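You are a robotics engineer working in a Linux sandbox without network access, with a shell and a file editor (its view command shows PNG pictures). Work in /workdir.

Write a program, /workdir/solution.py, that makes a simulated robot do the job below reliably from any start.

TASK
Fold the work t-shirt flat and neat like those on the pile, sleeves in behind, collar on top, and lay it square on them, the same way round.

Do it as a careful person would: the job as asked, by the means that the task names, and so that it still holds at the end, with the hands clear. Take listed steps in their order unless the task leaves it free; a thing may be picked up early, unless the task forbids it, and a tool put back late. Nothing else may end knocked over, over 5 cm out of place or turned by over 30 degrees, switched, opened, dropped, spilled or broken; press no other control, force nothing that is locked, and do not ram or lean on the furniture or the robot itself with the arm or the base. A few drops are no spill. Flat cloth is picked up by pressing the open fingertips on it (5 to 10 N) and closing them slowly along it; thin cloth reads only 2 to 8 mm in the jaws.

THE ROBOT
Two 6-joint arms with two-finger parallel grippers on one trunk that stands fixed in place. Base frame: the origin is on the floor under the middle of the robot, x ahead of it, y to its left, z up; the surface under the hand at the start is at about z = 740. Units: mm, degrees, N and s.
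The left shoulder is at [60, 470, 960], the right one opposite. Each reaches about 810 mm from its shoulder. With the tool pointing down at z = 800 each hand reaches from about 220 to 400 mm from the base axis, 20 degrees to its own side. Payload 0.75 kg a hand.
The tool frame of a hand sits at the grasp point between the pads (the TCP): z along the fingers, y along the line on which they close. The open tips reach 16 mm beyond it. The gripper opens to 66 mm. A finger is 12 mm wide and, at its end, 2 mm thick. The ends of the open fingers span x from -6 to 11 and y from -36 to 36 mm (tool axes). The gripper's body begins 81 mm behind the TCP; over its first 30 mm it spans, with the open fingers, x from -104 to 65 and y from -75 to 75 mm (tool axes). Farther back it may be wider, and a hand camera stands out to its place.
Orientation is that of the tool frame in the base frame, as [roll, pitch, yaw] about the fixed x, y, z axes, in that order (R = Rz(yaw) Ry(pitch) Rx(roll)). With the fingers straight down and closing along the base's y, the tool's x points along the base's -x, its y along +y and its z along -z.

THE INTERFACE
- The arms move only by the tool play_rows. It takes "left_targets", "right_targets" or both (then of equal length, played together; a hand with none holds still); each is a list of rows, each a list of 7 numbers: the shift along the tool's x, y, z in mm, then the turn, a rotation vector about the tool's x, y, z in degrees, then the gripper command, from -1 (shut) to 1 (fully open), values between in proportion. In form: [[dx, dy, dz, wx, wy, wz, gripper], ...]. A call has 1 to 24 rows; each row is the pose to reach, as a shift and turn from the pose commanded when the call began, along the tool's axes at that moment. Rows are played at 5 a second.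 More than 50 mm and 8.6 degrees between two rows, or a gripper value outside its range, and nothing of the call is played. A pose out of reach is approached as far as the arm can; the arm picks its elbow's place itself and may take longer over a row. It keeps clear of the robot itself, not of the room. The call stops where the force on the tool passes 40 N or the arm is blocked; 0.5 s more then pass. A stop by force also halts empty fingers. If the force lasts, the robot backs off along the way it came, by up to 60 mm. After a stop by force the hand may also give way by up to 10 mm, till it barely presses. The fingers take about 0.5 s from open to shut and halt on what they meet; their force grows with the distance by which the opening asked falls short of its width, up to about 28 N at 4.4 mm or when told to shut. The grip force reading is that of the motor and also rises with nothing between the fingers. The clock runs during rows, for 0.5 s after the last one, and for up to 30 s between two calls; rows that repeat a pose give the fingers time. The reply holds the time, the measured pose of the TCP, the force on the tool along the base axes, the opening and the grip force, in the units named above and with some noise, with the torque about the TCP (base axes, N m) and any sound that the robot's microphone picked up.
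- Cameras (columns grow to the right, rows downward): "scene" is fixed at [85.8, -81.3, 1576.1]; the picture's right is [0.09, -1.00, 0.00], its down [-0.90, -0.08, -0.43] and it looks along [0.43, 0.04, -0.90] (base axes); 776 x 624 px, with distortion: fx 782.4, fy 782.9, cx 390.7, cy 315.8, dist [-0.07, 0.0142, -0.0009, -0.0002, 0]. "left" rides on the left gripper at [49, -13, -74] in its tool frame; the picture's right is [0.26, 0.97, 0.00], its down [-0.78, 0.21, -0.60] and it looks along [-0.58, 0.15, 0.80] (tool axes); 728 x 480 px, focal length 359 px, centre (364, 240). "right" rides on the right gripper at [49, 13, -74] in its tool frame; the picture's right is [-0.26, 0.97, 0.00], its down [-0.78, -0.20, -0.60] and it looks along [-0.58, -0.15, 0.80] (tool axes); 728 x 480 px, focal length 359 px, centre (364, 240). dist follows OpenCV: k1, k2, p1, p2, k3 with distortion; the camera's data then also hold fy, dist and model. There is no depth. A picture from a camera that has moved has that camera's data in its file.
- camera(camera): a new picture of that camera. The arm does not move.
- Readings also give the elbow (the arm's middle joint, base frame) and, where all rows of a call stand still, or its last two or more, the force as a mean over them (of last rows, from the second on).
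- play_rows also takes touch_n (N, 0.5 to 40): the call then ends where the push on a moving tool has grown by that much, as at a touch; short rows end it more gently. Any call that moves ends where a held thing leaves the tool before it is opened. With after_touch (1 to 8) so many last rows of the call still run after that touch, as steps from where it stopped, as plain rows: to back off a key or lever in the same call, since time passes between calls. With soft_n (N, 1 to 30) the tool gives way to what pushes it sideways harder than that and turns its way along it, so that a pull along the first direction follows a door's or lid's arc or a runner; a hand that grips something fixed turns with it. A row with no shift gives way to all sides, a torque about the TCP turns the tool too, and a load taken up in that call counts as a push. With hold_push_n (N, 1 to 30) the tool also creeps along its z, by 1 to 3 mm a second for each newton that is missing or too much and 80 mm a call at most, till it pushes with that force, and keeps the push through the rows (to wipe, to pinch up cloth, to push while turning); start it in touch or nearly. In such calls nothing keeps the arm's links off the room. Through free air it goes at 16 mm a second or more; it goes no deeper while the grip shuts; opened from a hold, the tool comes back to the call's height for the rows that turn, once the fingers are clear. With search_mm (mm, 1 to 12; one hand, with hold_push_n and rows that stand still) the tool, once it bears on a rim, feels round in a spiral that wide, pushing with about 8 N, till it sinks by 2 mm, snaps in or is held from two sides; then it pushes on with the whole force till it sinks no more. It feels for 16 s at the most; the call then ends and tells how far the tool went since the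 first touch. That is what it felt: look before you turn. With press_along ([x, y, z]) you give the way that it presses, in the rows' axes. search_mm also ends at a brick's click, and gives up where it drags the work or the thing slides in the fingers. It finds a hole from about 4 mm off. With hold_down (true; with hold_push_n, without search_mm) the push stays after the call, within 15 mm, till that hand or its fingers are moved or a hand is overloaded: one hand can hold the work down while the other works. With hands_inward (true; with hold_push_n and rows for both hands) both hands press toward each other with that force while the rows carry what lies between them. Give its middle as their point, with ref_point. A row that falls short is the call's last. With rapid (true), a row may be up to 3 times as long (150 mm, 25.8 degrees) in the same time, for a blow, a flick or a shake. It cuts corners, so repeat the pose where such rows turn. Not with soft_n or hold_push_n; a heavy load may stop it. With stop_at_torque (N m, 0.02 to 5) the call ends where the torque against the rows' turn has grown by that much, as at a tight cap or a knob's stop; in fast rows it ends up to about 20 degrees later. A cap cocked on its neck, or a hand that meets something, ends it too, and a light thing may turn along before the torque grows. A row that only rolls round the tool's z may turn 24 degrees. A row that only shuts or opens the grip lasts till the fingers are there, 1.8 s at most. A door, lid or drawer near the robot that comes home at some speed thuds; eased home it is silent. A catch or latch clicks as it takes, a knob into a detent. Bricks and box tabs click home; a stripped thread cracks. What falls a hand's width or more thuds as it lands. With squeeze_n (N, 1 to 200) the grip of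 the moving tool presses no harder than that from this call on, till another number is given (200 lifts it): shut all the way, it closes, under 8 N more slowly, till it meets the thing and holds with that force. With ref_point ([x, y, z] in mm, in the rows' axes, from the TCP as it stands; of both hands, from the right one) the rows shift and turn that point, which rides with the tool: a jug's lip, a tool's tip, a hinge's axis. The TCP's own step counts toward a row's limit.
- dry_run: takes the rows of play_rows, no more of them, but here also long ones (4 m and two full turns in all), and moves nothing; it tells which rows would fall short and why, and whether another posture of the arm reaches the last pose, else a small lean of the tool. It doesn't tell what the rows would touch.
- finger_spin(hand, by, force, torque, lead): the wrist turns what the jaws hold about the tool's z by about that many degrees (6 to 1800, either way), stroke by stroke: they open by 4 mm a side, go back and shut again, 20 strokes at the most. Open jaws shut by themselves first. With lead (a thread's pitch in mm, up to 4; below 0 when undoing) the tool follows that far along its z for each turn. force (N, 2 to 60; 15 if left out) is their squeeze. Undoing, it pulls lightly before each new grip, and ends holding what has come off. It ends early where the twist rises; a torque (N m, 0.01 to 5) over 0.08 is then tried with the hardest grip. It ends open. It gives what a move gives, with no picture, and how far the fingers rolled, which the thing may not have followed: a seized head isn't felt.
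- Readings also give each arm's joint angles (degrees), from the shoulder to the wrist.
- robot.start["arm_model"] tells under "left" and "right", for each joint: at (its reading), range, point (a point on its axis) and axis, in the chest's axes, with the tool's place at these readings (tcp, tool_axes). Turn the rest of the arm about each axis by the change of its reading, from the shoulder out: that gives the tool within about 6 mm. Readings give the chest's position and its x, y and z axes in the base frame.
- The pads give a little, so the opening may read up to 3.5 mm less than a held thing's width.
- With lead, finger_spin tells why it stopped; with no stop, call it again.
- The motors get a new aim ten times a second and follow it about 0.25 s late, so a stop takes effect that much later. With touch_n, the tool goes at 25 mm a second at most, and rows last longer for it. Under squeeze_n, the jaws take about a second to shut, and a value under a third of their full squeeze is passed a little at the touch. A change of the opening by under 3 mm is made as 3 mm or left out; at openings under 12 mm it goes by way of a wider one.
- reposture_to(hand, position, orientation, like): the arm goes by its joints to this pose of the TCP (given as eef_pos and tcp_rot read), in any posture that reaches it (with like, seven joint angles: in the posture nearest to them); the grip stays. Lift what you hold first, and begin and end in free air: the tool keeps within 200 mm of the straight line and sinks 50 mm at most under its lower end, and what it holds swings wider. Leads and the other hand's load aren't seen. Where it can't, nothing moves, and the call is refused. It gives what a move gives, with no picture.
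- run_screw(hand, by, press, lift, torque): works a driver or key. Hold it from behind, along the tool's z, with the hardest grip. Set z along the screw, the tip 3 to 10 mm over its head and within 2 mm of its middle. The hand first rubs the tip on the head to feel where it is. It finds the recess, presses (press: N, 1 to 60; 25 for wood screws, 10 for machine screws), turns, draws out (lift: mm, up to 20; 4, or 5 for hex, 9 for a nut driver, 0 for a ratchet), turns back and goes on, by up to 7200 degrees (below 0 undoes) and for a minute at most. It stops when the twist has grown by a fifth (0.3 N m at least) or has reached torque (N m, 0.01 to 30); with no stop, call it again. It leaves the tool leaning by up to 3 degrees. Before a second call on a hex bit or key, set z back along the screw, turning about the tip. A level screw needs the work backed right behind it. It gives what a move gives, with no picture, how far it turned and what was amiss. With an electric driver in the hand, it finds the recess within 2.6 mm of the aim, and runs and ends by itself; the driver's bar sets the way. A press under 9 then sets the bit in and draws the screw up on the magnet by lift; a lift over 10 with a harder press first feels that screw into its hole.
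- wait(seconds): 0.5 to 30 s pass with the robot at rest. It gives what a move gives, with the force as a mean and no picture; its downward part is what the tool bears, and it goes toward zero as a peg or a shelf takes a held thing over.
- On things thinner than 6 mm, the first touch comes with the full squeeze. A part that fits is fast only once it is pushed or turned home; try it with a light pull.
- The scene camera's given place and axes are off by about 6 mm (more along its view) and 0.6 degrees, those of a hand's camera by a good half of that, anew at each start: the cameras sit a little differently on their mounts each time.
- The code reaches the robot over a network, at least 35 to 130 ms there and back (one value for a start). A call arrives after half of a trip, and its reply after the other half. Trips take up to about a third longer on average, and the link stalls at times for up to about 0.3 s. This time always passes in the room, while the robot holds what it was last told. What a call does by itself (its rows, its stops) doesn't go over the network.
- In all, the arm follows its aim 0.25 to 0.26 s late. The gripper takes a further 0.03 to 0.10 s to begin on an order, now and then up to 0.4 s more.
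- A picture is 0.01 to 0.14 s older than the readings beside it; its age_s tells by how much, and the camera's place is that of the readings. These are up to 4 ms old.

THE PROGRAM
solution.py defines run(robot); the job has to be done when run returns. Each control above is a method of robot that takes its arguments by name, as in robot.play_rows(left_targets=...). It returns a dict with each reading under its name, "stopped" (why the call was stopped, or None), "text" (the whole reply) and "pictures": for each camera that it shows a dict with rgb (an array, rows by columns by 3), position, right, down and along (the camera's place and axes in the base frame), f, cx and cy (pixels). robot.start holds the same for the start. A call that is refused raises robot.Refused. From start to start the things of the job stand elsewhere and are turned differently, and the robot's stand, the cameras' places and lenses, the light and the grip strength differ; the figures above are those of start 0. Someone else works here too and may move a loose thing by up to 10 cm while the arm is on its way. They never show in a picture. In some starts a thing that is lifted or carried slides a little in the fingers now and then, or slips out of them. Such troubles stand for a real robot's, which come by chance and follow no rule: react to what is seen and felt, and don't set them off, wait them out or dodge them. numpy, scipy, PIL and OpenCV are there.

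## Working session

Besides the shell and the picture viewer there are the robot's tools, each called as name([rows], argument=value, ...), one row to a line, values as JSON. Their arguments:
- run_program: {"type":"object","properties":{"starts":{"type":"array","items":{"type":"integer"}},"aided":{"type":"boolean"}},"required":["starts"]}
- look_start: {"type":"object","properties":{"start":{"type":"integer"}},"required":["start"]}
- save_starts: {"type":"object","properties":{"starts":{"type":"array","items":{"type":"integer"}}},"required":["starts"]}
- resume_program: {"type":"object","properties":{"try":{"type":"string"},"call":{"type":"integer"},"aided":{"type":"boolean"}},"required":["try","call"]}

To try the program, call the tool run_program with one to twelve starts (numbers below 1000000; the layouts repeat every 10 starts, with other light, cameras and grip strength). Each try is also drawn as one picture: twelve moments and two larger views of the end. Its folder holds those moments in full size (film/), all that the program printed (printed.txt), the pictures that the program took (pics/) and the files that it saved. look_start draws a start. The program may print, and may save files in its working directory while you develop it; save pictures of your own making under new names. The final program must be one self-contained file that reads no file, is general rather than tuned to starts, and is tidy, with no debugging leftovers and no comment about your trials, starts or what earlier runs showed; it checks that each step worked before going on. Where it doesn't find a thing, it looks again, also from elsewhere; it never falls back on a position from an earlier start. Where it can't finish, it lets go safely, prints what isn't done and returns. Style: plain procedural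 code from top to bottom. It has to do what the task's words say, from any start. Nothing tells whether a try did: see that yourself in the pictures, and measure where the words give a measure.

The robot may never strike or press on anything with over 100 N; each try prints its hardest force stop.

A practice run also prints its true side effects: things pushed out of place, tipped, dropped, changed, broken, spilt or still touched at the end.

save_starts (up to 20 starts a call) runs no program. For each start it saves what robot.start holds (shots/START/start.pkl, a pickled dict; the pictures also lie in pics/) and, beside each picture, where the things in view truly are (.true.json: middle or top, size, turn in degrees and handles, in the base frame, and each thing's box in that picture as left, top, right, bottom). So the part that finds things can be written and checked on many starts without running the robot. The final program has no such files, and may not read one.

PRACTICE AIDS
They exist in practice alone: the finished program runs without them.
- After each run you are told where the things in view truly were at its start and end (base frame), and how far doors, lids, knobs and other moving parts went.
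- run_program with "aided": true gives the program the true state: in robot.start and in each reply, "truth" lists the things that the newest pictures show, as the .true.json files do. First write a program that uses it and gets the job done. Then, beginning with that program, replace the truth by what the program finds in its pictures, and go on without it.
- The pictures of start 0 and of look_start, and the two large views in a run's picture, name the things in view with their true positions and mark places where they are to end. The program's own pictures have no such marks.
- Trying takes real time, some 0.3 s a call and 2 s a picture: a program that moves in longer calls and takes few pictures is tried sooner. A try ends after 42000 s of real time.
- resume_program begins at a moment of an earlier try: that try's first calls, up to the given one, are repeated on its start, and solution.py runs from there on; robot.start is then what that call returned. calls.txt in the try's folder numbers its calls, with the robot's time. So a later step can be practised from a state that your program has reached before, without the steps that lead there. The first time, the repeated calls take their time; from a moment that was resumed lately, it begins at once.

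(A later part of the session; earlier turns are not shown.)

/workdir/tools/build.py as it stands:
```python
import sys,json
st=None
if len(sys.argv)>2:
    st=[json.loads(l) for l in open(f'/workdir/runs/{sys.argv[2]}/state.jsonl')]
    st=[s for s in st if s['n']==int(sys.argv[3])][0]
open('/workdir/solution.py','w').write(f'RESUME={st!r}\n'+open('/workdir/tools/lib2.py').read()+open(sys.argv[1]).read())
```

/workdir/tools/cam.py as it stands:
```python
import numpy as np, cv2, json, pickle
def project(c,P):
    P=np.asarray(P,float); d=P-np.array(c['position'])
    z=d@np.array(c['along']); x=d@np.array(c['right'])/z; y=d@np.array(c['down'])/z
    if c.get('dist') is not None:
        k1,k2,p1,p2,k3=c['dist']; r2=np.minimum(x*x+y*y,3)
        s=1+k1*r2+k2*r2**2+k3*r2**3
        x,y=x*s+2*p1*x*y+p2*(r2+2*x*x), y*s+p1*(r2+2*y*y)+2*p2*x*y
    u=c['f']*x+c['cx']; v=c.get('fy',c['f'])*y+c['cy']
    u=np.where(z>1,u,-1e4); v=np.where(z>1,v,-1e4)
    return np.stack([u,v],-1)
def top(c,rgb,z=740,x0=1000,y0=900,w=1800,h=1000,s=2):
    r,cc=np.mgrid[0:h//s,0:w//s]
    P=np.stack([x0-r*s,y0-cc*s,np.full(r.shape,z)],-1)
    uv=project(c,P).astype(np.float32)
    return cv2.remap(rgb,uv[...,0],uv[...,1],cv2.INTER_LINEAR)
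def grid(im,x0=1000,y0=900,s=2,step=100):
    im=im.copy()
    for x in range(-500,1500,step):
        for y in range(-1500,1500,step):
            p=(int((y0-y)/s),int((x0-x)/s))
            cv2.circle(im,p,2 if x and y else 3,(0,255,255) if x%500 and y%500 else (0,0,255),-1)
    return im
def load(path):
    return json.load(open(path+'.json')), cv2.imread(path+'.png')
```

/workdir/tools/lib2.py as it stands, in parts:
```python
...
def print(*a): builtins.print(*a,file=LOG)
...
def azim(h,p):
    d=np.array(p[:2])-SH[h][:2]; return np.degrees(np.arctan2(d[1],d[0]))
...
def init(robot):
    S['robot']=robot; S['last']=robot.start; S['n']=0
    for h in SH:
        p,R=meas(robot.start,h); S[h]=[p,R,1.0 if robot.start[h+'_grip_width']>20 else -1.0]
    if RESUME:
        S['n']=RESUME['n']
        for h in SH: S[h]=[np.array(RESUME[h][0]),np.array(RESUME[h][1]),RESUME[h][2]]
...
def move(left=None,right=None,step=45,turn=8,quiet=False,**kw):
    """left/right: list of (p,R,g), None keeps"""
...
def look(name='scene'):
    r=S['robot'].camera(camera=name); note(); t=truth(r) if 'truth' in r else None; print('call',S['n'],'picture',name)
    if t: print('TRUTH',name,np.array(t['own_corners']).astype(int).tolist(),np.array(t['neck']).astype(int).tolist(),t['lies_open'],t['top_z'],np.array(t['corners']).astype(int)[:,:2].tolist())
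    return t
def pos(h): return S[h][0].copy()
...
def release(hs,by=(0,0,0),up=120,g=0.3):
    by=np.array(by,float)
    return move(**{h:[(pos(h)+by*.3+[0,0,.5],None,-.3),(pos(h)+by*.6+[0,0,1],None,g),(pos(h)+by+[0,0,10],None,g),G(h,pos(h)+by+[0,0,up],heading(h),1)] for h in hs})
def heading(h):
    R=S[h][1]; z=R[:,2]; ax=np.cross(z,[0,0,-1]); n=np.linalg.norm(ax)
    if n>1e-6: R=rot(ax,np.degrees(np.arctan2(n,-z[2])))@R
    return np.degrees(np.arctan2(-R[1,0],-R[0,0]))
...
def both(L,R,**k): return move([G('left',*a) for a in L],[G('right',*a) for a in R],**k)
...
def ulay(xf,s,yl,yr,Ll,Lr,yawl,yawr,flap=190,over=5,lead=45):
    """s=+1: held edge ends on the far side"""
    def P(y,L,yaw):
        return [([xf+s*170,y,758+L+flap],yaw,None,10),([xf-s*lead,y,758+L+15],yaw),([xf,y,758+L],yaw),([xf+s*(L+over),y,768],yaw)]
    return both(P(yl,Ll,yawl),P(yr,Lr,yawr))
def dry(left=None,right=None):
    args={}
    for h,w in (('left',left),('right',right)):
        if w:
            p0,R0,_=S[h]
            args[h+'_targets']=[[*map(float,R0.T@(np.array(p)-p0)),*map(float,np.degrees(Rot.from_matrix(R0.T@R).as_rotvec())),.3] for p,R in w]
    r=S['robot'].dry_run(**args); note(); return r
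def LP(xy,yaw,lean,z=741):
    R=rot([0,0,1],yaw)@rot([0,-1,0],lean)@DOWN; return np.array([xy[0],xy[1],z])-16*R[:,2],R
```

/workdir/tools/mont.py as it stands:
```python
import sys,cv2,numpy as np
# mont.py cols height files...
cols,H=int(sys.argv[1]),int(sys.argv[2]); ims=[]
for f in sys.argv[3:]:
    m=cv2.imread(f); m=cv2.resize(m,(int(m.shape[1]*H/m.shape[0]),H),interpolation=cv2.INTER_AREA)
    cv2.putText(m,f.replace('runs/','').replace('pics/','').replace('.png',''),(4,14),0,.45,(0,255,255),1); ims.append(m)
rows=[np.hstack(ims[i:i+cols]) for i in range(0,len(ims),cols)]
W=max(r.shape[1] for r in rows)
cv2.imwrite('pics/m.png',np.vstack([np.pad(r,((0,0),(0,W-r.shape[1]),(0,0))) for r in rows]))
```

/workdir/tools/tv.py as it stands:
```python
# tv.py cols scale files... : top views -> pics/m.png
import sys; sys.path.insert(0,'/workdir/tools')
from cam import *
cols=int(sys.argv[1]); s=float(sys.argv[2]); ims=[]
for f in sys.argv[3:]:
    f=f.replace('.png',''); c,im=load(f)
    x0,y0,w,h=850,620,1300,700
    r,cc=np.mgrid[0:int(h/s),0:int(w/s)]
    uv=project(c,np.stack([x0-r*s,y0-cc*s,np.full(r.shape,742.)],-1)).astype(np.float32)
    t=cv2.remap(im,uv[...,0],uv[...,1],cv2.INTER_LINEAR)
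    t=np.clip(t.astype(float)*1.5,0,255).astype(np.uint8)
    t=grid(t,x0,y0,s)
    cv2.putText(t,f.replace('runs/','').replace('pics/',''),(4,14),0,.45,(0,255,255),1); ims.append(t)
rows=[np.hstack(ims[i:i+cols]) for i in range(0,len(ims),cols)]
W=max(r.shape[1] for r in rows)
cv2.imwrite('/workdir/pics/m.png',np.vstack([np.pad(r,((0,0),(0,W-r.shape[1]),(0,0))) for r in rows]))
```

View /workdir/pics/m.png

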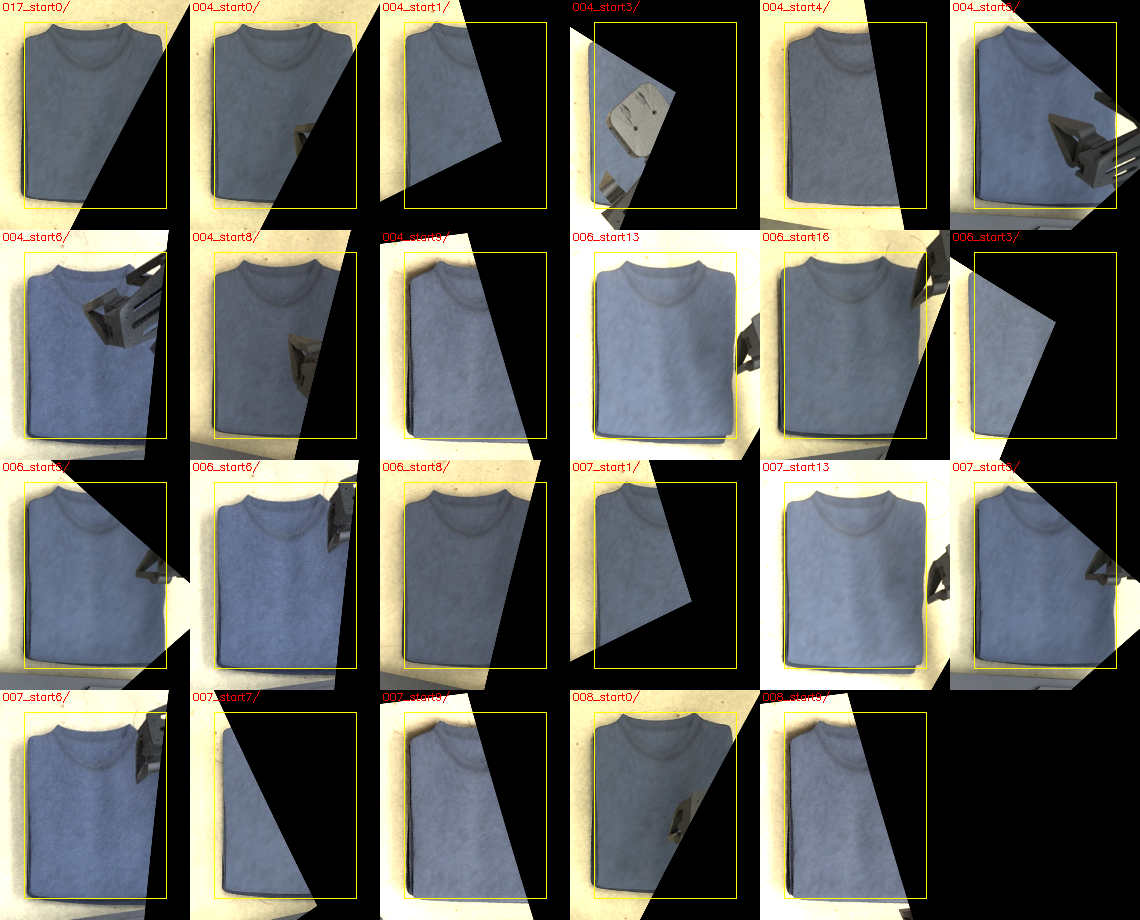

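```bash
cd /workdir; python3 tools/tv.py 1 1.6 runs/010_start0/pics/045_scene.png runs/016_start0/pics/070_scene.png; cut -c1-200 runs/020_start0/log.txt; ls runs/020_start0/pics runs/020_start0/film
```

```text
pinch left [490 -62] yaw -45 lean 30
pinch right [278 -68] yaw 0 lean 0
#26 t89.8 l cmd [484. -56. 747.] err [ 4.1 -7.6 17.1] rot [-1.5 -0.6 -0.1] F [-5.5, 6.0, 8.8] w 26.0 0.0 j [52, 65, 0, 44, -5, 40, 10] 
#26 t89.8 r cmd [278. -68. 749.] err [ 4.5  8.9 12. ] rot [ 1.4 -0.9  0.2] F [0.4, 0.5, 8.5] w 24.6 1.5 j [62, 39, 0, 92, 0, 48, 61] 
#27 t96.4 l cmd [484. -56. 747.] err [ 2.9 -8.8 16.8] rot [-1.6 -0.6 -0.2] F [0.2, -0.9, 6.3] w 3.5 23.1 j [52, 65, 0, 44, -5, 40, 10] 
#27 t96.4 r cmd [278. -68. 749.] err [ 4.7  9.2 11.3] rot [ 1.5 -1.   0.2] F [0.2, 2.4, 11.1] w 6.9 5.1 j [62, 39, 0, 92, 0, 47, 61] 
#28 t101.3 l cmd [ 470.   88. 1400.] err [  6.9   0.8 -13. ] rot [ 0.9  1.3 -0.1] F [1.8, -0.6, -1.1] w 3.4 22.8 j [42, 14, 0, 38, 1, 48, 87] 
#28 t101.3 r cmd [ 470. -128. 1400.] err [-0.3 -2.5 -5.8] rot [-0.3  1.1 -0.1] F [-4.5, -3.1, -5.9] w 1.8 28.0 j [40, 12, 0, 35, 0, 58, -50] 
call 29 picture scene
TRUTH scene [[475, 83, 763], [475, -148, 759], [493, -118, 1097], [519, -8, 1201]] [526, -38, 1347] 0.1 1396.0 [[510, 83], [428, 101], [414, -134], [539, -149]]
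#30 t106.6 l cmd [575.  70. 768.] err [-3.  -1.4 -1.3] rot [0.  0.9 0.3] F [-10.4, 8.0, 2.1] w 3.2 22.4 j [38, 66, 0, 36, 1, 60, 83] 
#30 t106.6 r cmd [ 575. -146.  768.] err [-2.9  5.5 -1.8] rot [-0.2  0.8 -0.1] F [-9.2, -4.9, 1.7] w 2.0 27.7 j [33, 69, 0, 30, 0, 78, -57] 
call 31 picture scene
TRUTH scene [[505, 143, 741], [501, -104, 744], [299, -208, 773], [388, 14, 755]] [570, -56, 742] 0.29 803.0 [[585, -152], [515, 140], [281, 122], [289, -208]]
#32 t108.6 l cmd [575.  70. 888.] err [ -3.5  -1.  -22.4] rot [0.9 2.  0.1] F [-0.9, 0.5, -2.8] w 65.9 0.1 j [38, 56, 0, 38, 0, 66, 83] 
#32 t108.6 r cmd [ 575. -146.  888.] err [ -1.8   4.3 -18.2] rot [-0.9  1.8 -0. ] F [-0.6, 0.8, -2.3] w 65.8 0.0 j [32, 59, 0, 30, 0, 85, -57] 
#33 t111.9 l cmd [ 300.  560. 1100.] err [ -0.3  -2.3 -11.6] rot [-2.1  0.7  0.1] F [0.1, -0.3, -2.1] w 65.9 0.2 j [-22, -18, 0, 104, 2, 96, -1] 
#33 t111.9 r cmd [ 350. -450. 1000.] err [ 2.7  3.1 -0.9] rot [0.8 0.3 0.7] F [4.2, 0.6, -0.4] w 65.8 0.1 j [4, -11, 0, 114, 1, 77, -1] 
call 34 picture scene
TRUTH scene [[506, 143, 742], [502, -104, 746], [297, -209, 771], [387, 14, 754]] [568, -57, 742] 0.29 803.0 [[587, -147], [516, 140], [279, 122], [288, -209]]
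runs/020_start0/film:
00_67s.png
01_73s.png
02_79s.png
03_79s.png
04_79s.png
05_90s.png
06_96s.png
07_101s.png
08_107s.png
09_107s.png
10_112s.png
11_112s.png

runs/020_start0/pics:
039_scene.json
039_scene.png
045_scene.json
045_scene.png
047_scene.json
047_scene.png
050_scene.json
050_scene.png
```

View /workdir/pics/m.png

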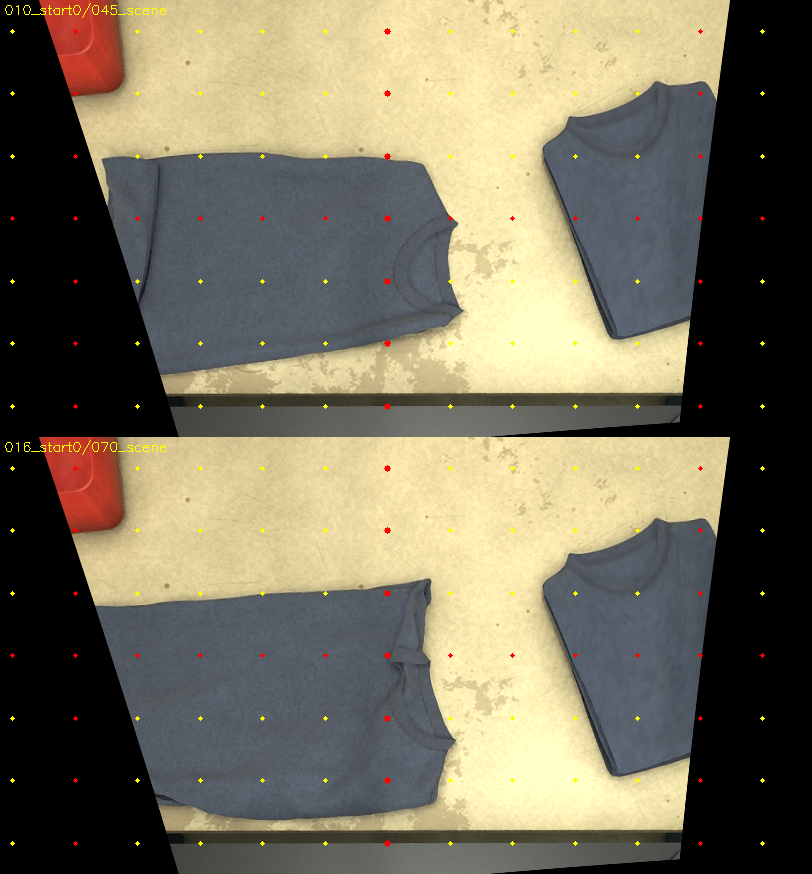

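View /workdir/runs/020_start0/film.png

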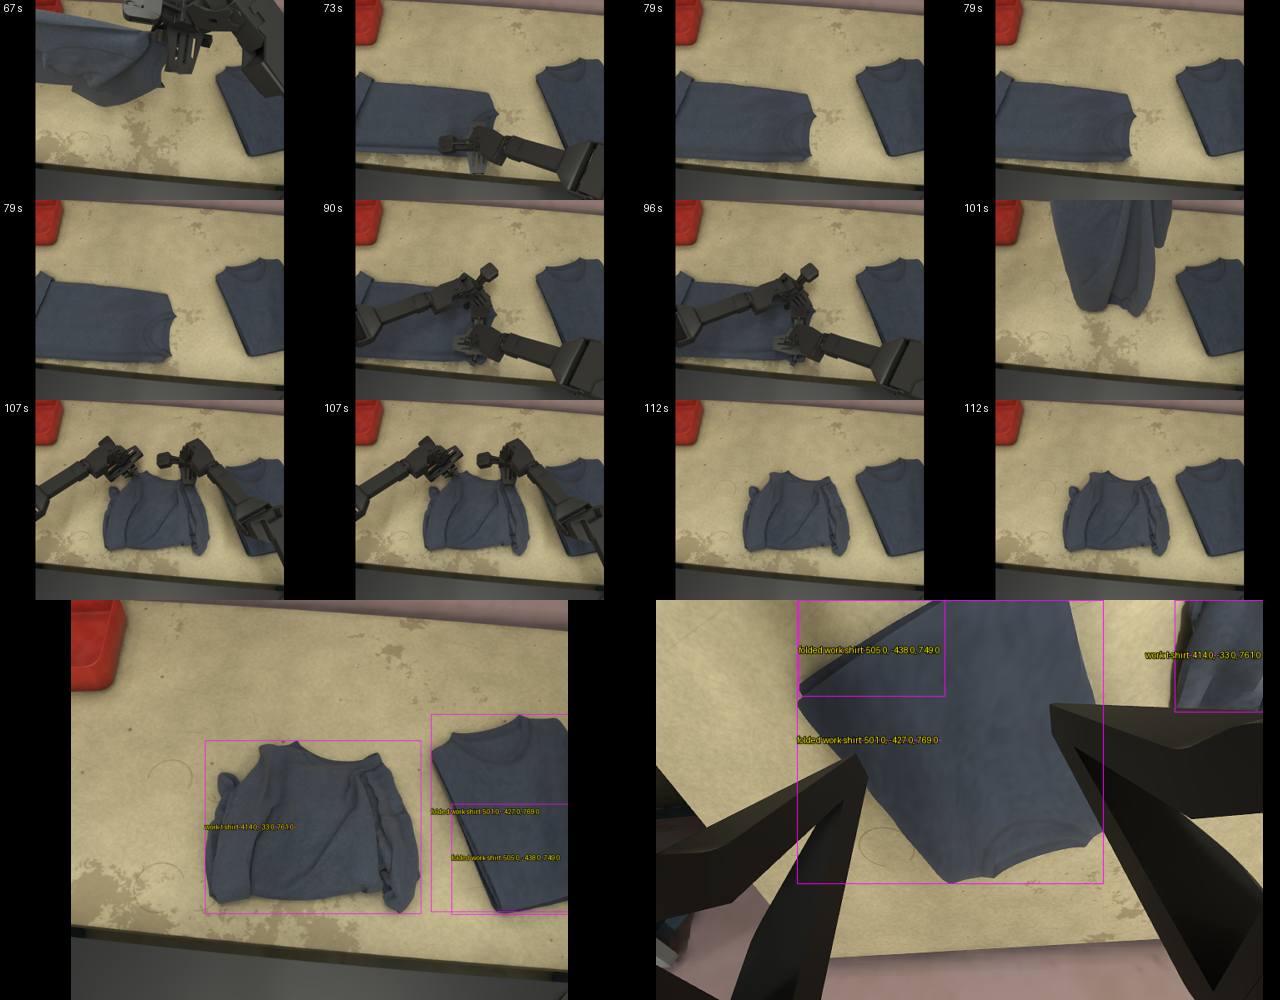

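```bash
cd /workdir; python3 - <<'E'
import cv2,numpy as np
a=cv2.imread('runs/020_start0/pics/050_scene.png')[180:500,180:600]
b=cv2.imread('runs/020_start0/pics/045_scene.png')[0:400,130:600]
f=lambda t,s:np.clip(cv2.resize(t,None,fx=s,fy=s,interpolation=cv2.INTER_CUBIC)*2.2,0,255).astype(np.uint8)
a=f(a,1.75); b=f(b,1.4)
cv2.imwrite('pics/m.png',np.hstack([a,b]))
E
```

```text
(no output)
```

View /workdir/pics/m.png

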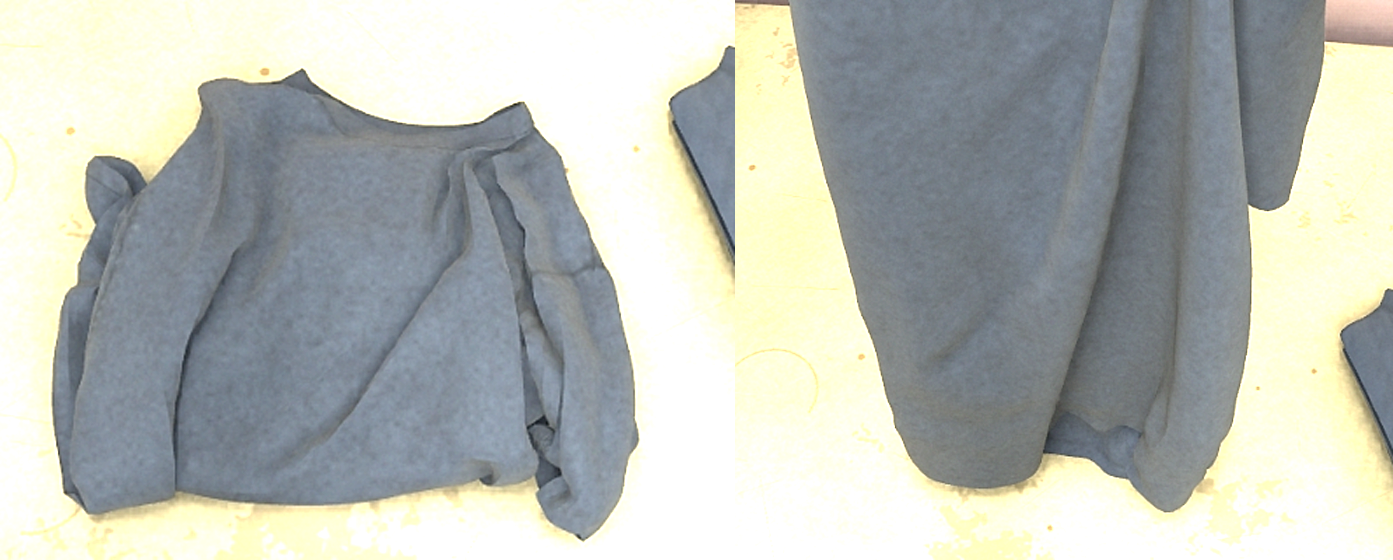

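```bash
cd /workdir; sed -n '/^def run/,$p' runs/017_start0/solution.py; head -c 700 runs/017_start0/solution.py; echo; sed -n '/^def run/,$p' runs/015_start0/solution.py;  cut -c1-200 runs/015_start0/log.txt; grep -l '"n": 21' runs/*/state.jsonl
```

```text
def run(robot):
    init(robot)
    ulay(540,-1,460,-70,280,265,-90,90)
    release(['left','right'])
    both([([300,560,1100],)],[([350,-450,1000],)]); look()
RESUME={'n': 21, 'left': [[421.59079996339165, 509.76999908479297, 1293.9769999084792], [[-0.22414386804201342, 0.8365163037378082, 0.4999999999999999], [0.9659258262890684, 0.2588190451025208, 4.063698308792034e-17], [-0.12940952255126031, 0.4829629131445341, -0.8660254037844388]], -1.0], 'right': [[398.40920003660835, -69.76999908479291, 1236.0230000915208], [[0.13579161018543898, -0.8950701194021609, 0.42474712471851717], [-0.8242696809364907, 0.13579161018543937, 0.5496727496357283], [-0.5496727496357284, -0.42474712471851717, -0.7193398003386514]], -1.0]}
import numpy as np, cv2, json, time, pickle
from scipy.spatial.transform import Rotation as Rot
SH={'left':np.array([60.,470,960]),'r
def run(robot):
    init(robot)
    for i in range(7):
        move([(pos('left')+[0,15,0],None,None)])
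        print('gap',round(np.linalg.norm(pos('left')-pos('right'))),round(gap(),1),S['last']['right_eef_pos'],S['last']['right_ft_force'])
        if i%2==0: look()
#30 t100.0 l cmd [ 430.  475. 1240.] err [ -0.3   1.7 -10.1] rot [-1.2  1.2 -0.1] F [-1.5, -1.1, -3.8] w 2.2 23.9 j [-2, -2, 0, 60, 2, 103, 19] 
gap 557 553.3 [430.6, -74.3, 1279.9] [4.5, 5.1, 3.4]
call 31 picture scene
TRUTH scene [[434, 478, 1140], [445, 428, 845], [392, -12, 752], [433, -65, 1116]] [409, -87, 1100] 0.16 1285.0 [[448, 478], [417, 482], [379, -78], [417, -121]]
#32 t100.8 l cmd [ 430.  490. 1240.] err [-1.4  2.9 -9.5] rot [-1.2  1.1 -0.1] F [-1.9, -1.4, -5.2] w 2.2 24.7 j [-6, -2, 0, 60, 4, 103, 16] 
gap 572 569.4 [430.6, -74.3, 1279.9] [4.3, 4.3, 3.3]
#33 t101.6 l cmd [ 430.  505. 1240.] err [-2.8  3.4 -6. ] rot [-1.3  0.6 -0.1] F [-4.7, -1.1, -6.9] w 2.2 24.0 j [-8, -2, 0, 59, 5, 104, 14] 
gap 587 584.5 [430.6, -74.3, 1279.9] [3.4, 4.2, 3.1]
call 34 picture scene
TRUTH scene [[432, 506, 1144], [445, 450, 850], [393, 10, 753], [447, -54, 1116]] [405, -82, 1098] 0.17 1285.0 [[446, 508], [414, 513], [408, -114], [408, -114]]
#35 t102.4 l cmd [ 430.  520. 1240.] err [-1.2  3.3 -6.5] rot [-1.4  0.7 -0.1] F [-5.0, -2.6, -7.0] w 2.2 24.2 j [-11, -1, 0, 58, 6, 104, 11] 
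gap 602 599.4 [430.7, -74.3, 1279.9] [2.8, 4.8, 2.2]
#36 t103.2 l cmd [ 430.  535. 1240.] err [-1.1  2.4 -6. ] rot [-1.4  0.6 -0.2] F [-4.2, -3.0, -5.7] w 2.2 23.5 j [-14, 0, 0, 57, 7, 104, 9] 
gap 617 613.4 [430.7, -74.3, 1280.0] [3.3, 5.3, 2.5]
call 37 picture scene
TRUTH scene [[436, 530, 1144], [448, 463, 852], [394, 29, 753], [461, -34, 1122]] [401, -78, 1098] 0.16 1285.0 [[443, 539], [415, 542], [400, -109], [443, -76]]
#38 t104.0 l cmd [ 430.  550. 1240.] err [-0.9  1.3 -8. ] rot [-1.6  0.6 -0.4] F [-5.1, -3.1, -7.3] w 2.2 23.6 j [-16, 1, 0, 57, 8, 104, 6] 
gap 632 627.3 [430.6, -74.2, 1280.1] [2.8, 5.5, 2.7]
#39 t104.7 l cmd [ 430.  565. 1240.] err [-0.7 -0.5 -7.5] rot [-1.7  0.6 -0.7] F [-4.6, -3.8, -5.6] w 2.2 24.2 j [-19, 2, 0, 56, 9, 105, 4] 
gap 647 639.8 [430.1, -73.5, 1280.2] [3.4, 5.8, 3.2]
call 40 picture scene
TRUTH scene [[438, 547, 1146], [446, 476, 854], [396, 49, 753], [468, -17, 1130]] [394, -73, 1097] 0.15 1285.0 [[444, 565], [415, 568], [388, -100], [443, -75]]
runs/009_start0/state.jsonl
runs/011_start0/state.jsonl
runs/013_start0/state.jsonl
```

```bash
cd /workdir; cat > exp.py <<'E'
def run(robot):
    init(robot)
    ulay(570,-1,395,-140,280,265,-90,90)
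    release(['left','right'])
    both([([300,560,1100],)],[([350,-450,1000],)]); look()
    for x,y in ((285,190),(285,210),(300,200),(300,215),(320,200),(270,170),(285,230)):
        for lean in (38,44):
            az=azim('right',(x,y)); p,R=LP((x,y),az,lean)
            r=dry(right=[(np.array([330,100,900.]),R),(p+[0,0,40],R),(p,R),(p-[0,0,8],R)]); print(x,y,lean,r['text'][:200].replace('\n',' '))
E
python3 tools/build.py exp.py 009_start0 21
```

```text
(no output)
```

resume_program(try="017_start0", call=21, aided=true)

```text
start 0: the program ran to its end; ended at 80 s after 18 calls; force stops 0; side effects: none; picture: runs/022_start0/film.png
truly, at the start (base frame, mm): work t-shirt middle [479.0, -78.0, 782.0], its own corners (two of the hem, then the upper outer ends) [[448.0, -24.0, 742.0], [388.0, -80.0, 741.0], [519.0, -139.0, 741.0], [373.0, 32.0, 741.0]], the middle of its top edge [506.0, -73.0, 748.0], 13% lying open; folded work shirt middle [501.0, -427.0, 769.0], turned -69.0 degrees
truly, at the end (base frame, mm): work t-shirt middle [399.0, 137.0, 748.0], its own corners (two of the hem, then the upper outer ends) [[589.0, 355.0, 755.0], [306.0, 408.0, 754.0], [469.0, -13.0, 745.0], [416.0, 9.0, 741.0]], the middle of its top edge [378.0, -159.0, 742.0], 47% lying open; folded work shirt middle [501.0, -427.0, 769.0], turned -69.0 degrees; folded work shirt middle [505.0, -438.0, 749.0], turned -71.0 degrees
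```

```bash
cd /workdir; cut -c1-250 runs/022_start0/log.txt; python3 tools/tv.py 1 1.3 $(ls runs/022_start0/pics/*scene.png | tail -1)
```

```text
#22 t72.7 l cmd [285. 395. 768.] err [  9.5 -10.4   4.3] rot [-1.8 -1.6  0.1] F [2.8, -4.4, 4.6] w 5.0 27.8 j [19, 11, 0, 144, 3, 23, -73] 
#22 t72.7 r cmd [ 300. -140.  768.] err [1.3 9.6 8.7] rot [ 1.5 -1.1  0.9] F [0.4, 3.2, 0.7] w 3.5 21.5 j [55, 30, 0, 106, 0, 42, -36] 
#23 t75.6 l cmd [285. 395. 888.] err [-6.7 -3.8 -5.9] rot [-1.   0.8 -0.3] F [-0.5, 0.6, -3.2] w 65.9 0.0 j [19, -12, 0, 140, 1, 53, -72] 
#23 t75.6 r cmd [ 300. -140.  888.] err [ -1.3  -1.9 -11.1] rot [-0.9  0.6  0.2] F [-0.3, -0.1, -3.6] w 65.9 0.1 j [54, 18, 0, 102, 0, 61, -36] 
#24 t78.9 l cmd [ 300.  560. 1100.] err [-3.3 -0.8 -6.7] rot [-1.6  0.  -0.6] F [-2.0, -1.2, -2.8] w 65.9 0.1 j [-22, -19, 0, 104, 2, 96, -2] 
#24 t78.9 r cmd [ 350. -450. 1000.] err [-1.9  2.4 -4. ] rot [0.7 1.1 0.5] F [-0.7, -0.9, -2.3] w 65.9 0.0 j [4, -11, 0, 115, 1, 78, -1] 
call 25 picture scene
TRUTH scene [[589, 355, 755], [306, 408, 754], [469, -13, 745], [416, 9, 741]] [378, -159, 742] 0.47 781.0 [[589, 355], [287, 428], [280, -143], [530, -140]]
285 190 38 every row is in reach
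285 190 44 every row is in reach
285 210 38 every row is in reach
285 210 44 every row is in reach
300 200 38 every row is in reach
300 200 44 every row is in reach
300 215 38 right hand would fall short: row 3, 4 (row 3: joint 2 at its end (1 is at the shoulder); short by 9.0 mm and 0.0 degrees; no clear posture reaches the last pose from here; it does with the tool turned
300 215 44 every row is in reach
320 200 38 every row is in reach
320 200 44 every row is in reach
270 170 38 every row is in reach
270 170 44 right hand would fall short: row 3, 4 (row 3: the arm would meet the robot's body; short by 16.0 mm and 0.0 degrees; no clear posture reaches the last pose from here; it does with the tool turned by [
285 230 38 right hand would fall short: row 2, 3, 4 (row 2: joint 2 at its end (1 is at the shoulder); short by 6.0 mm and 0.0 degrees; no clear posture reaches the last pose from here; it does with the tool tur
285 230 44 right hand would fall short: row 4 (row 4: joint 2 at its end (1 is at the shoulder); short by 9.0 mm and 0.0 degrees; no clear posture reaches the last pose from here)
```

View /workdir/pics/m.png

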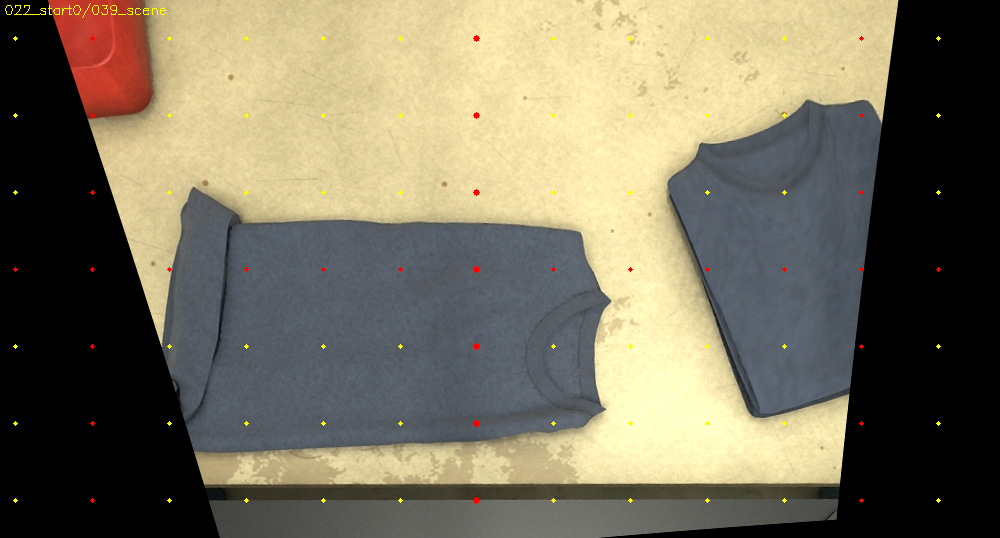

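```bash
cd /workdir; cat > exp.py <<'E'
def pinch2(goals,open_=1,depth=8,floor=741):
    way={}
    for h,(xy,yaw,lean) in goals.items():
        tip,R=LP(xy,yaw,lean,floor); q=lambda z:tip+[0,0,z]
        gs=np.linspace(open_,-1,6)[1:].tolist()+[-1,-1]
        way[h]=[(q(110),R,open_),(q(50),R,None),(q(20),None,None),(q(3),None,None),(q(-depth),None,None),(q(-depth-.3),None,None)]+[(q(-depth-.3*(i%2)),None,g) for i,g in enumerate(gs)]
    return move(**way)
def tight():
    return move([(None,None,-1)]*3,[(None,None,-1)]*3)
def run(robot):
    init(robot)
    pinch2({'left':((548,190),-85,0),'right':((287,190),76,38)},open_=.8)
    tight(); look('left'); look('right')
    b=pos('left'); a=pos('right'); yw=heading('left'); yr=heading('right')
    L=[(b+[5,0,60],yw),(b+[10,-20,200],yw)]; R=[(a+[0,0,60],yr,None,38),(a+[0,-20,200],yr,None,38)]
    both(L,R); look(); L=[];R=[]
    for th,c,z in ((0,(420,150),1150),(30,(450,110),1170),(60,(520,50),1170),(90,(620,0),1150)):
        e=np.array([np.cos(np.radians(th)),np.sin(np.radians(th))])*138
        L.append(([c[0]+e[0],c[1]+e[1],z],yw+th)); R.append(([c[0]-e[0],c[1]-e[1],z],yr+th))
    both(L,R); look()
    P=lambda y,yaw:[([640,y,1090],yaw),([560,y,990],yaw),([430,y,860],yaw),([310,y,775],yaw)]
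    both(P(138,yw+90),P(-138,yr+90))
    look()
    release(['left','right'])
    both([([300,560,1100],)],[([350,-450,1000],)]); look()
E
python3 tools/build.py exp.py 022_start0 25
```

```text
(no output)
```

resume_program(try="022_start0", call=25, aided=true)

```text
start 0: the program ran to its end; ended at 110 s after 14 calls; force stops 0; side effects: none; picture: runs/023_start0/film.png
truly, at the start (base frame, mm): work t-shirt middle [479.0, -78.0, 782.0], its own corners (two of the hem, then the upper outer ends) [[448.0, -24.0, 742.0], [388.0, -80.0, 741.0], [519.0, -139.0, 741.0], [373.0, 32.0, 741.0]], the middle of its top edge [506.0, -73.0, 748.0], 13% lying open; folded work shirt middle [501.0, -427.0, 769.0], turned -69.0 degrees
truly, at the end (base frame, mm): work t-shirt middle [456.0, -18.0, 753.0], its own corners (two of the hem, then the upper outer ends) [[549.0, 191.0, 742.0], [581.0, -58.0, 745.0], [536.0, -85.0, 763.0], [571.0, 221.0, 746.0]], the middle of its top edge [633.0, -108.0, 742.0], 39% lying open; folded work shirt middle [501.0, -427.0, 769.0], turned -69.0 degrees; folded work shirt middle [505.0, -438.0, 749.0], turned -71.0 degrees
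```

```bash
cd /workdir; cut -c1-220 runs/023_start0/log.txt; python3 tools/mont.py 3 420 $(ls runs/023_start0/pics/*.png | tail -6)
```

```text
#26 t84.9 l cmd [548. 190. 749.] err [ 1.5 -3.8 10.2] rot [-0.9  0.2  0.1] F [-10.6, 5.5, 10.8] w 24.9 1.8 j [30, 58, 0, 54, 1, 68, -56] 
#26 t84.9 r cmd [285. 180. 746.] err [ 9.   7.1 18. ] rot [ 1.7 -1.2 -0.1] F [-0.1, -4.1, 7.7] w 22.3 1.4 j [70, 64, 0, 50, 8, 26, -12] 
#27 t91.2 l cmd [548. 190. 749.] err [ 1.4 -5.9 10.5] rot [-1.1  0.  -0.1] F [-9.2, 5.2, 9.8] w 4.3 9.4 j [30, 58, 0, 54, 1, 68, -56] 
#27 t91.2 r cmd [285. 180. 746.] err [13.1  5.8 17.8] rot [ 1.8 -1.6 -0.4] F [-0.2, -2.2, 9.2] w 6.7 16.9 j [69, 64, 0, 50, 7, 26, -12] 
#28 t92.4 l cmd [548. 190. 749.] err [ 1.5 -6.  10.4] rot [-0.9  0.1 -0.1] F [-9.5, 5.1, 10.7] w 4.3 8.8 j [30, 58, 0, 53, 1, 68, -56] 
#28 t92.4 r cmd [285. 180. 746.] err [13.1  5.8 17.8] rot [ 1.8 -1.6 -0.4] F [0.5, -2.1, 10.9] w 6.7 17.3 j [69, 64, 0, 50, 7, 26, -12] 
call 29 picture left
TRUTH left [[596, 357, 748], [310, 402, 754], [463, -4, 745], [411, 16, 741]] [371, -152, 742] 0.46 782.0 [[596, 357], [301, 430], [266, -137], [521, -130]]
call 30 picture right
TRUTH right [[596, 357, 748], [310, 402, 754], [463, -4, 745], [411, 16, 741]] [371, -152, 742] 0.46 782.0 [[596, 357], [301, 430], [266, -137], [521, -130]]
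#31 t94.3 l cmd [558. 170. 949.] err [ -9.6  -2.1 -18.3] rot [ 0.3  2.5 -0.8] F [-3.9, 1.1, -3.6] w 3.9 8.0 j [31, 48, 0, 40, 1, 88, -54] 
#31 t94.3 r cmd [285. 160. 946.] err [ 11.1  -4.7 -24.4] rot [-2.5  0.1 -0.9] F [3.4, 0.6, -3.3] w 6.2 15.7 j [70, 46, 0, 53, -1, 46, -5] 
call 32 picture scene
TRUTH scene [[617, 267, 756], [326, 280, 756], [463, 57, 749], [419, 79, 741]] [366, -91, 742] 0.33 927.0 [[617, 267], [280, 286], [262, -78], [516, -71]]
#33 t99.2 l cmd [ 620.  138. 1150.] err [-5.1 -5.6  2.9] rot [-1.1  0.5 -1.2] F [1.0, -2.5, 1.7] w 3.8 7.5 j [31, 33, 0, 37, 2, 60, 35] 
#33 t99.2 r cmd [ 620. -138. 1150.] err [-6.6  9.8 -3.6] rot [0.3 1.2 0.7] F [-0.3, 2.1, 0.1] w 5.5 28.4 j [32, 34, 0, 36, 0, 61, -135] 
call 34 picture scene
TRUTH scene [[587, 176, 848], [636, -68, 821], [652, -80, 901], [637, 155, 870]] [693, -116, 843] 0.1 1167.0 [[690, -200], [677, 147], [567, 162], [630, -215]]
#35 t102.8 l cmd [310. 138. 775.] err [-1.7 -9.4  0.4] rot [-1.  -0.1 -0.5] F [4.3, -9.6, -3.0] w 4.1 7.5 j [54, 31, 0, 104, 1, 45, 58] 
#35 t102.8 r cmd [ 310. -138.  775.] err [ 2.  11.   1.9] rot [ 1.  -0.5  0.5] F [4.2, 7.4, 0.1] w 5.3 27.9 j [54, 31, 0, 103, 0, 45, -113] 
call 36 picture scene
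TRUTH scene [[551, 190, 742], [581, -58, 745], [535, -84, 763], [572, 220, 746]] [633, -107, 742] 0.38 795.0 [[633, -180], [562, 243], [287, 140], [343, -161]]
#37 t105.0 l cmd [310. 138. 895.] err [-2.2  1.3 -8.4] rot [ 0.5  0.8 -0.1] F [-0.1, -0.2, -2.8] w 65.7 0.0 j [53, 18, 0, 99, 0, 63, 58] 
#37 t105.0 r cmd [ 310. -138.  895.] err [-1.8 -1.8 -7.8] rot [-0.8  0.3  0.3] F [1.0, -1.5, -3.0] w 65.9 0.1 j [53, 18, 0, 99, 0, 63, -113] 
#38 t109.8 l cmd [ 300.  560. 1100.] err [-4.4  0.2 -8.7] rot [-1.7  0.3 -0. ] F [-2.9, -2.2, -2.7] w 65.7 0.0 j [-22, -19, 0, 104, 2, 96, -2] 
#38 t109.8 r cmd [ 350. -450. 1000.] err [-0.5  1.5 -6.3] rot [0.7 1.2 0.8] F [-1.2, 0.2, -1.9] w 65.9 0.0 j [4, -11, 0, 115, 1, 77, -1] 
call 39 picture scene
TRUTH scene [[549, 191, 742], [581, -58, 745], [536, -85, 763], [571, 221, 746]] [633, -108, 742] 0.39 794.0 [[631, -186], [560, 244], [289, 152], [347, -172]]
```

View /workdir/pics/m.png

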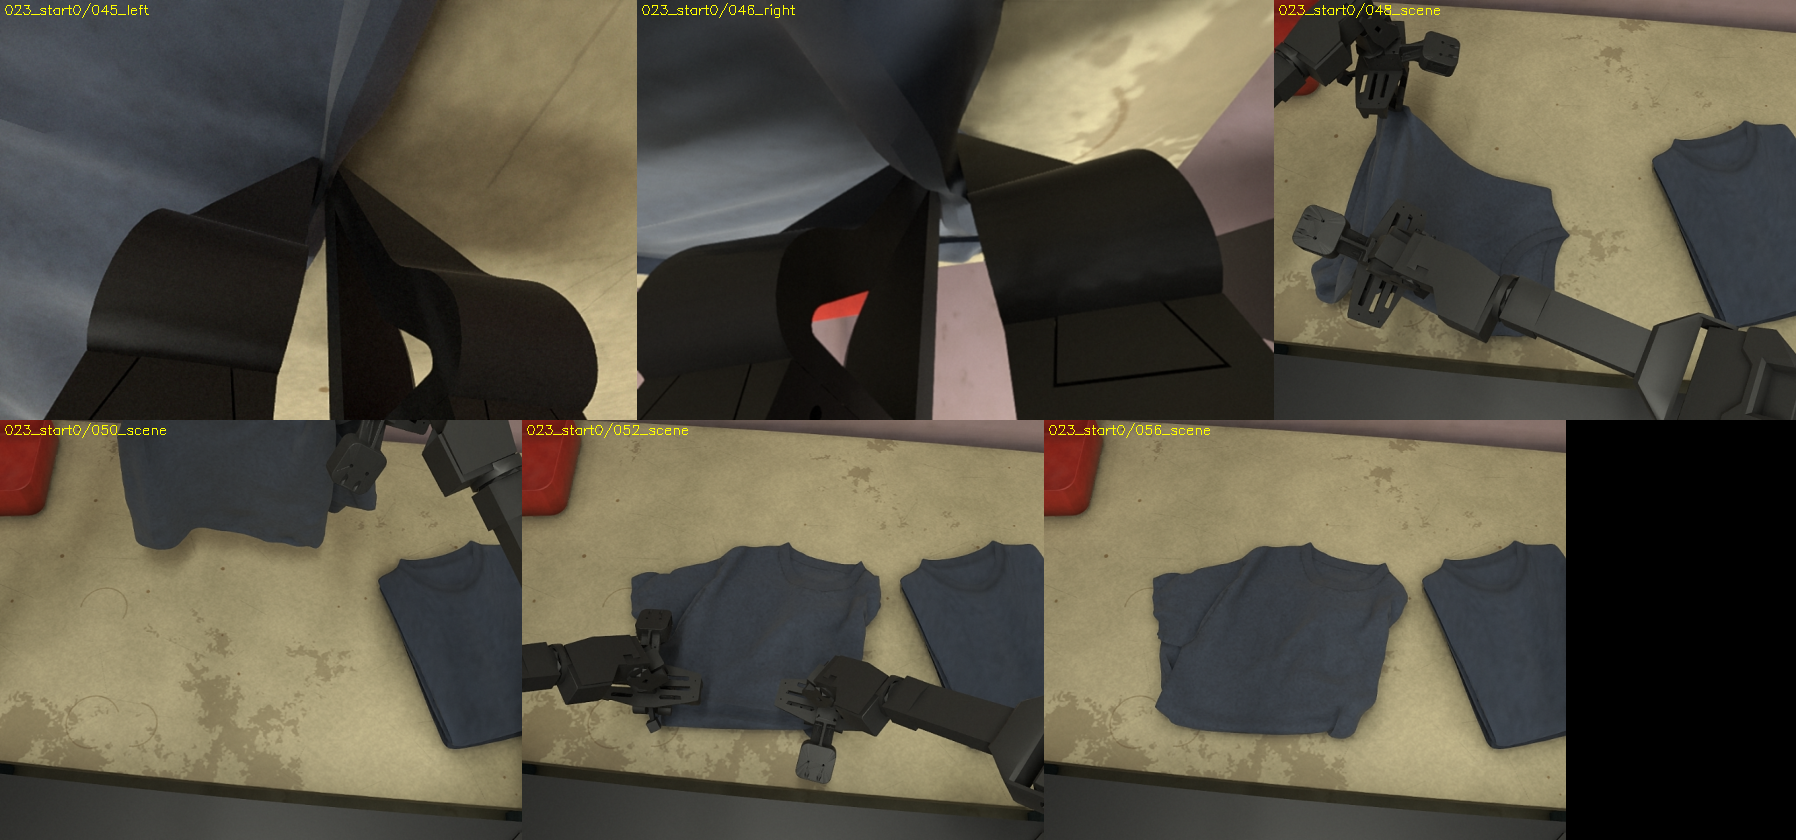

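```bash
cd /workdir
sed -n '/^def run/,$p' runs/013_start0/solution.py;  cut -c1-200 runs/013_start0/log.txt; cat runs/013_start0/calls.txt | tail -22 | tr '\n' ';'; ls runs/013_start0/pics
```

```text
def run(robot):
    init(robot)
    release(['left'])
    pinch({'right':((515,-35),168),'left':((256,240),-81)},open_=.1)
    a=pos('right'); b=pos('left')
    both([(b+[0,0,150],-81),([380,270,1100],-90),([480,310,1380],-90,None,60),([560,310,1370],-90,None,60)],
         [(a+[0,0,150],168),([450,-80,1100],120),([480,-85,1380],90,None,60),([560,-85,1370],90,None,60)])
    look()
    both([([440,310,1270],-90,None,40),([300,310,1150],-90)],[([440,-85,1270],90,None,40),([300,-85,1150],90)])
    look()
    both([([330,100,1100],-90),([330,100,1100],-90,1),([300,300,1200],None,1,20)],[(pos('right'),90)]*3)
    overview('left',[380,280,1320],back=False)
#14 t56.1 l cmd [600. 510. 980.] err [ -2.4  -5.7 -14.8] rot [-1.5  1.8 -0.5] F [-3.9, -0.5, -2.5] w 65.9 0.1 j [-4, 42, 0, 43, 1, 96, -65] 
pinch right [515 -35] yaw 168 lean -24
pinch left [256 240] yaw -81 lean 0
#15 t61.5 l cmd [256. 240. 777.] err [ 2.2 -4.3  2.1] rot [-1.  -0.5  0.1] F [1.4, -0.9, 1.1] w 35.8 0.0 j [50, 16, 0, 131, 1, 32, -32] 
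#15 t61.5 r cmd [509. -34. 776.] err [-0.5  0.8  1. ] rot [-0.4  0.8  0.2] F [-6.8, -8.5, 0.7] w 37.7 0.1 j [51, 65, 0, 40, -23, 67, -110] 
#16 t70.2 l cmd [256. 240. 749.] err [ 4.7 -6.5  9.2] rot [-1.8 -1.   0. ] F [-1.3, 2.9, 18.9] w 7.0 6.5 j [50, 20, 0, 131, 1, 27, -32] 
#16 t70.2 r cmd [509. -34. 748.] err [3.  5.3 9.7] rot [ 0.6 -0.8  0.1] F [3.4, 5.3, 8.5] w 2.4 21.7 j [51, 67, 0, 39, -24, 63, -108] 
#17 t75.1 l cmd [ 560.  310. 1370.] err [-1.9  3.4 -6.5] rot [-1.   1.6 -0.3] F [-7.6, 2.1, -8.2] w 6.2 3.9 j [17, 10, 0, 38, 2, 65, -72] 
#17 t75.1 r cmd [ 560.  -85. 1370.] err [-1.   2.1 -6.8] rot [-0.5  1.7  0.3] F [-6.7, -4.1, -6.5] w 2.2 21.2 j [38, 25, 0, 33, 0, 34, -52] 
call 18 picture scene
TRUTH scene [[583, -24, 768], [620, 317, 793], [571, 285, 1221], [621, -102, 1229]] [520, 121, 1301] 0.12 1374.0 [[630, -96], [618, 397], [592, 388], [554, -79]]
#19 t78.3 l cmd [ 300.  310. 1150.] err [ 2.2  1.7 -0.6] rot [-0.8  0.1  0.1] F [2.3, -1.3, 0.7] w 3.9 28.2 j [33, -11, 0, 85, 1, 106, -57] 
#19 t78.3 r cmd [ 300.  -85. 1150.] err [-0.2  0.1  4.3] rot [ 0.5 -0.8  0.4] F [-0.7, 0.5, 0.1] w 2.2 21.4 j [58, 26, 0, 34, 0, 117, -32] 
call 20 picture scene
TRUTH scene [[602, -19, 742], [524, 371, 753], [281, 298, 1003], [245, -148, 1013]] [247, 123, 1098] 0.42 1158.0 [[602, -19], [524, 383], [266, 385], [244, -155]]
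#21 t82.2 l cmd [ 300.  300. 1200.] err [-1.2  1.3  0.8] rot [-0.6 -0.1 -0.8] F [2.3, -2.2, 4.5] w 65.7 0.2 j [34, -20, 0, 86, 1, 94, -1] 
#21 t82.2 r cmd [ 300.  -85. 1150.] err [-0.4 -0.1  4. ] rot [ 0.3 -0.7  0.4] F [-0.6, -0.8, -0.3] w 2.2 21.2 j [58, 26, 0, 34, 0, 117, -32] 
#22 t83.4 l cmd [ 380.  280. 1320.] err [-1.6  4.7  0.9] rot [-0.4  0.4 -0.5] F [-3.7, 0.7, -5.7] w 65.7 0.0 j [29, -6, 0, 52, 2, 95, -1] 
#23 t85.8 l cmd [ 380.  280. 1320.] err [ 1.9  3.7 -2. ] rot [-0.5  0.4 -0.3] F [2.9, -2.0, 5.1] w 65.7 0.1 j [29, -6, 0, 53, 2, 94, 169] 
call 24 picture left
TRUTH left [[641, -26, 742], [446, 366, 755], [310, 102, 761], [229, -117, 1011]] [301, 16, 975] 0.4 1155.0 [[641, -26], [441, 376], [277, 288], [237, -136]]
3 14.0 s play_rows;4 19.4 s play_rows;5 24.3 s play_rows;6 24.4 s camera;7 40.5 s play_rows;8 41.4 s play_rows;9 47.0 s play_rows;10 49.5 s play_rows;11 51.5 s play_rows;12 53.8 s play_rows;13 53.9 s camera;14 56.1 s play_rows;15 61.5 s play_rows;16 70.2 s play_rows;17 75.1 s play_rows;18 75.2 s camera;19 78.3 s play_rows;20 78.4 s camera;21 82.2 s play_rows;22 83.4 s play_rows;23 85.8 s play_rows;24 85.8 s camera;021_scene.json
021_scene.png
028_scene.json
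028_scene.png
030_scene.json
030_scene.png
035_left.json
035_left.png
```

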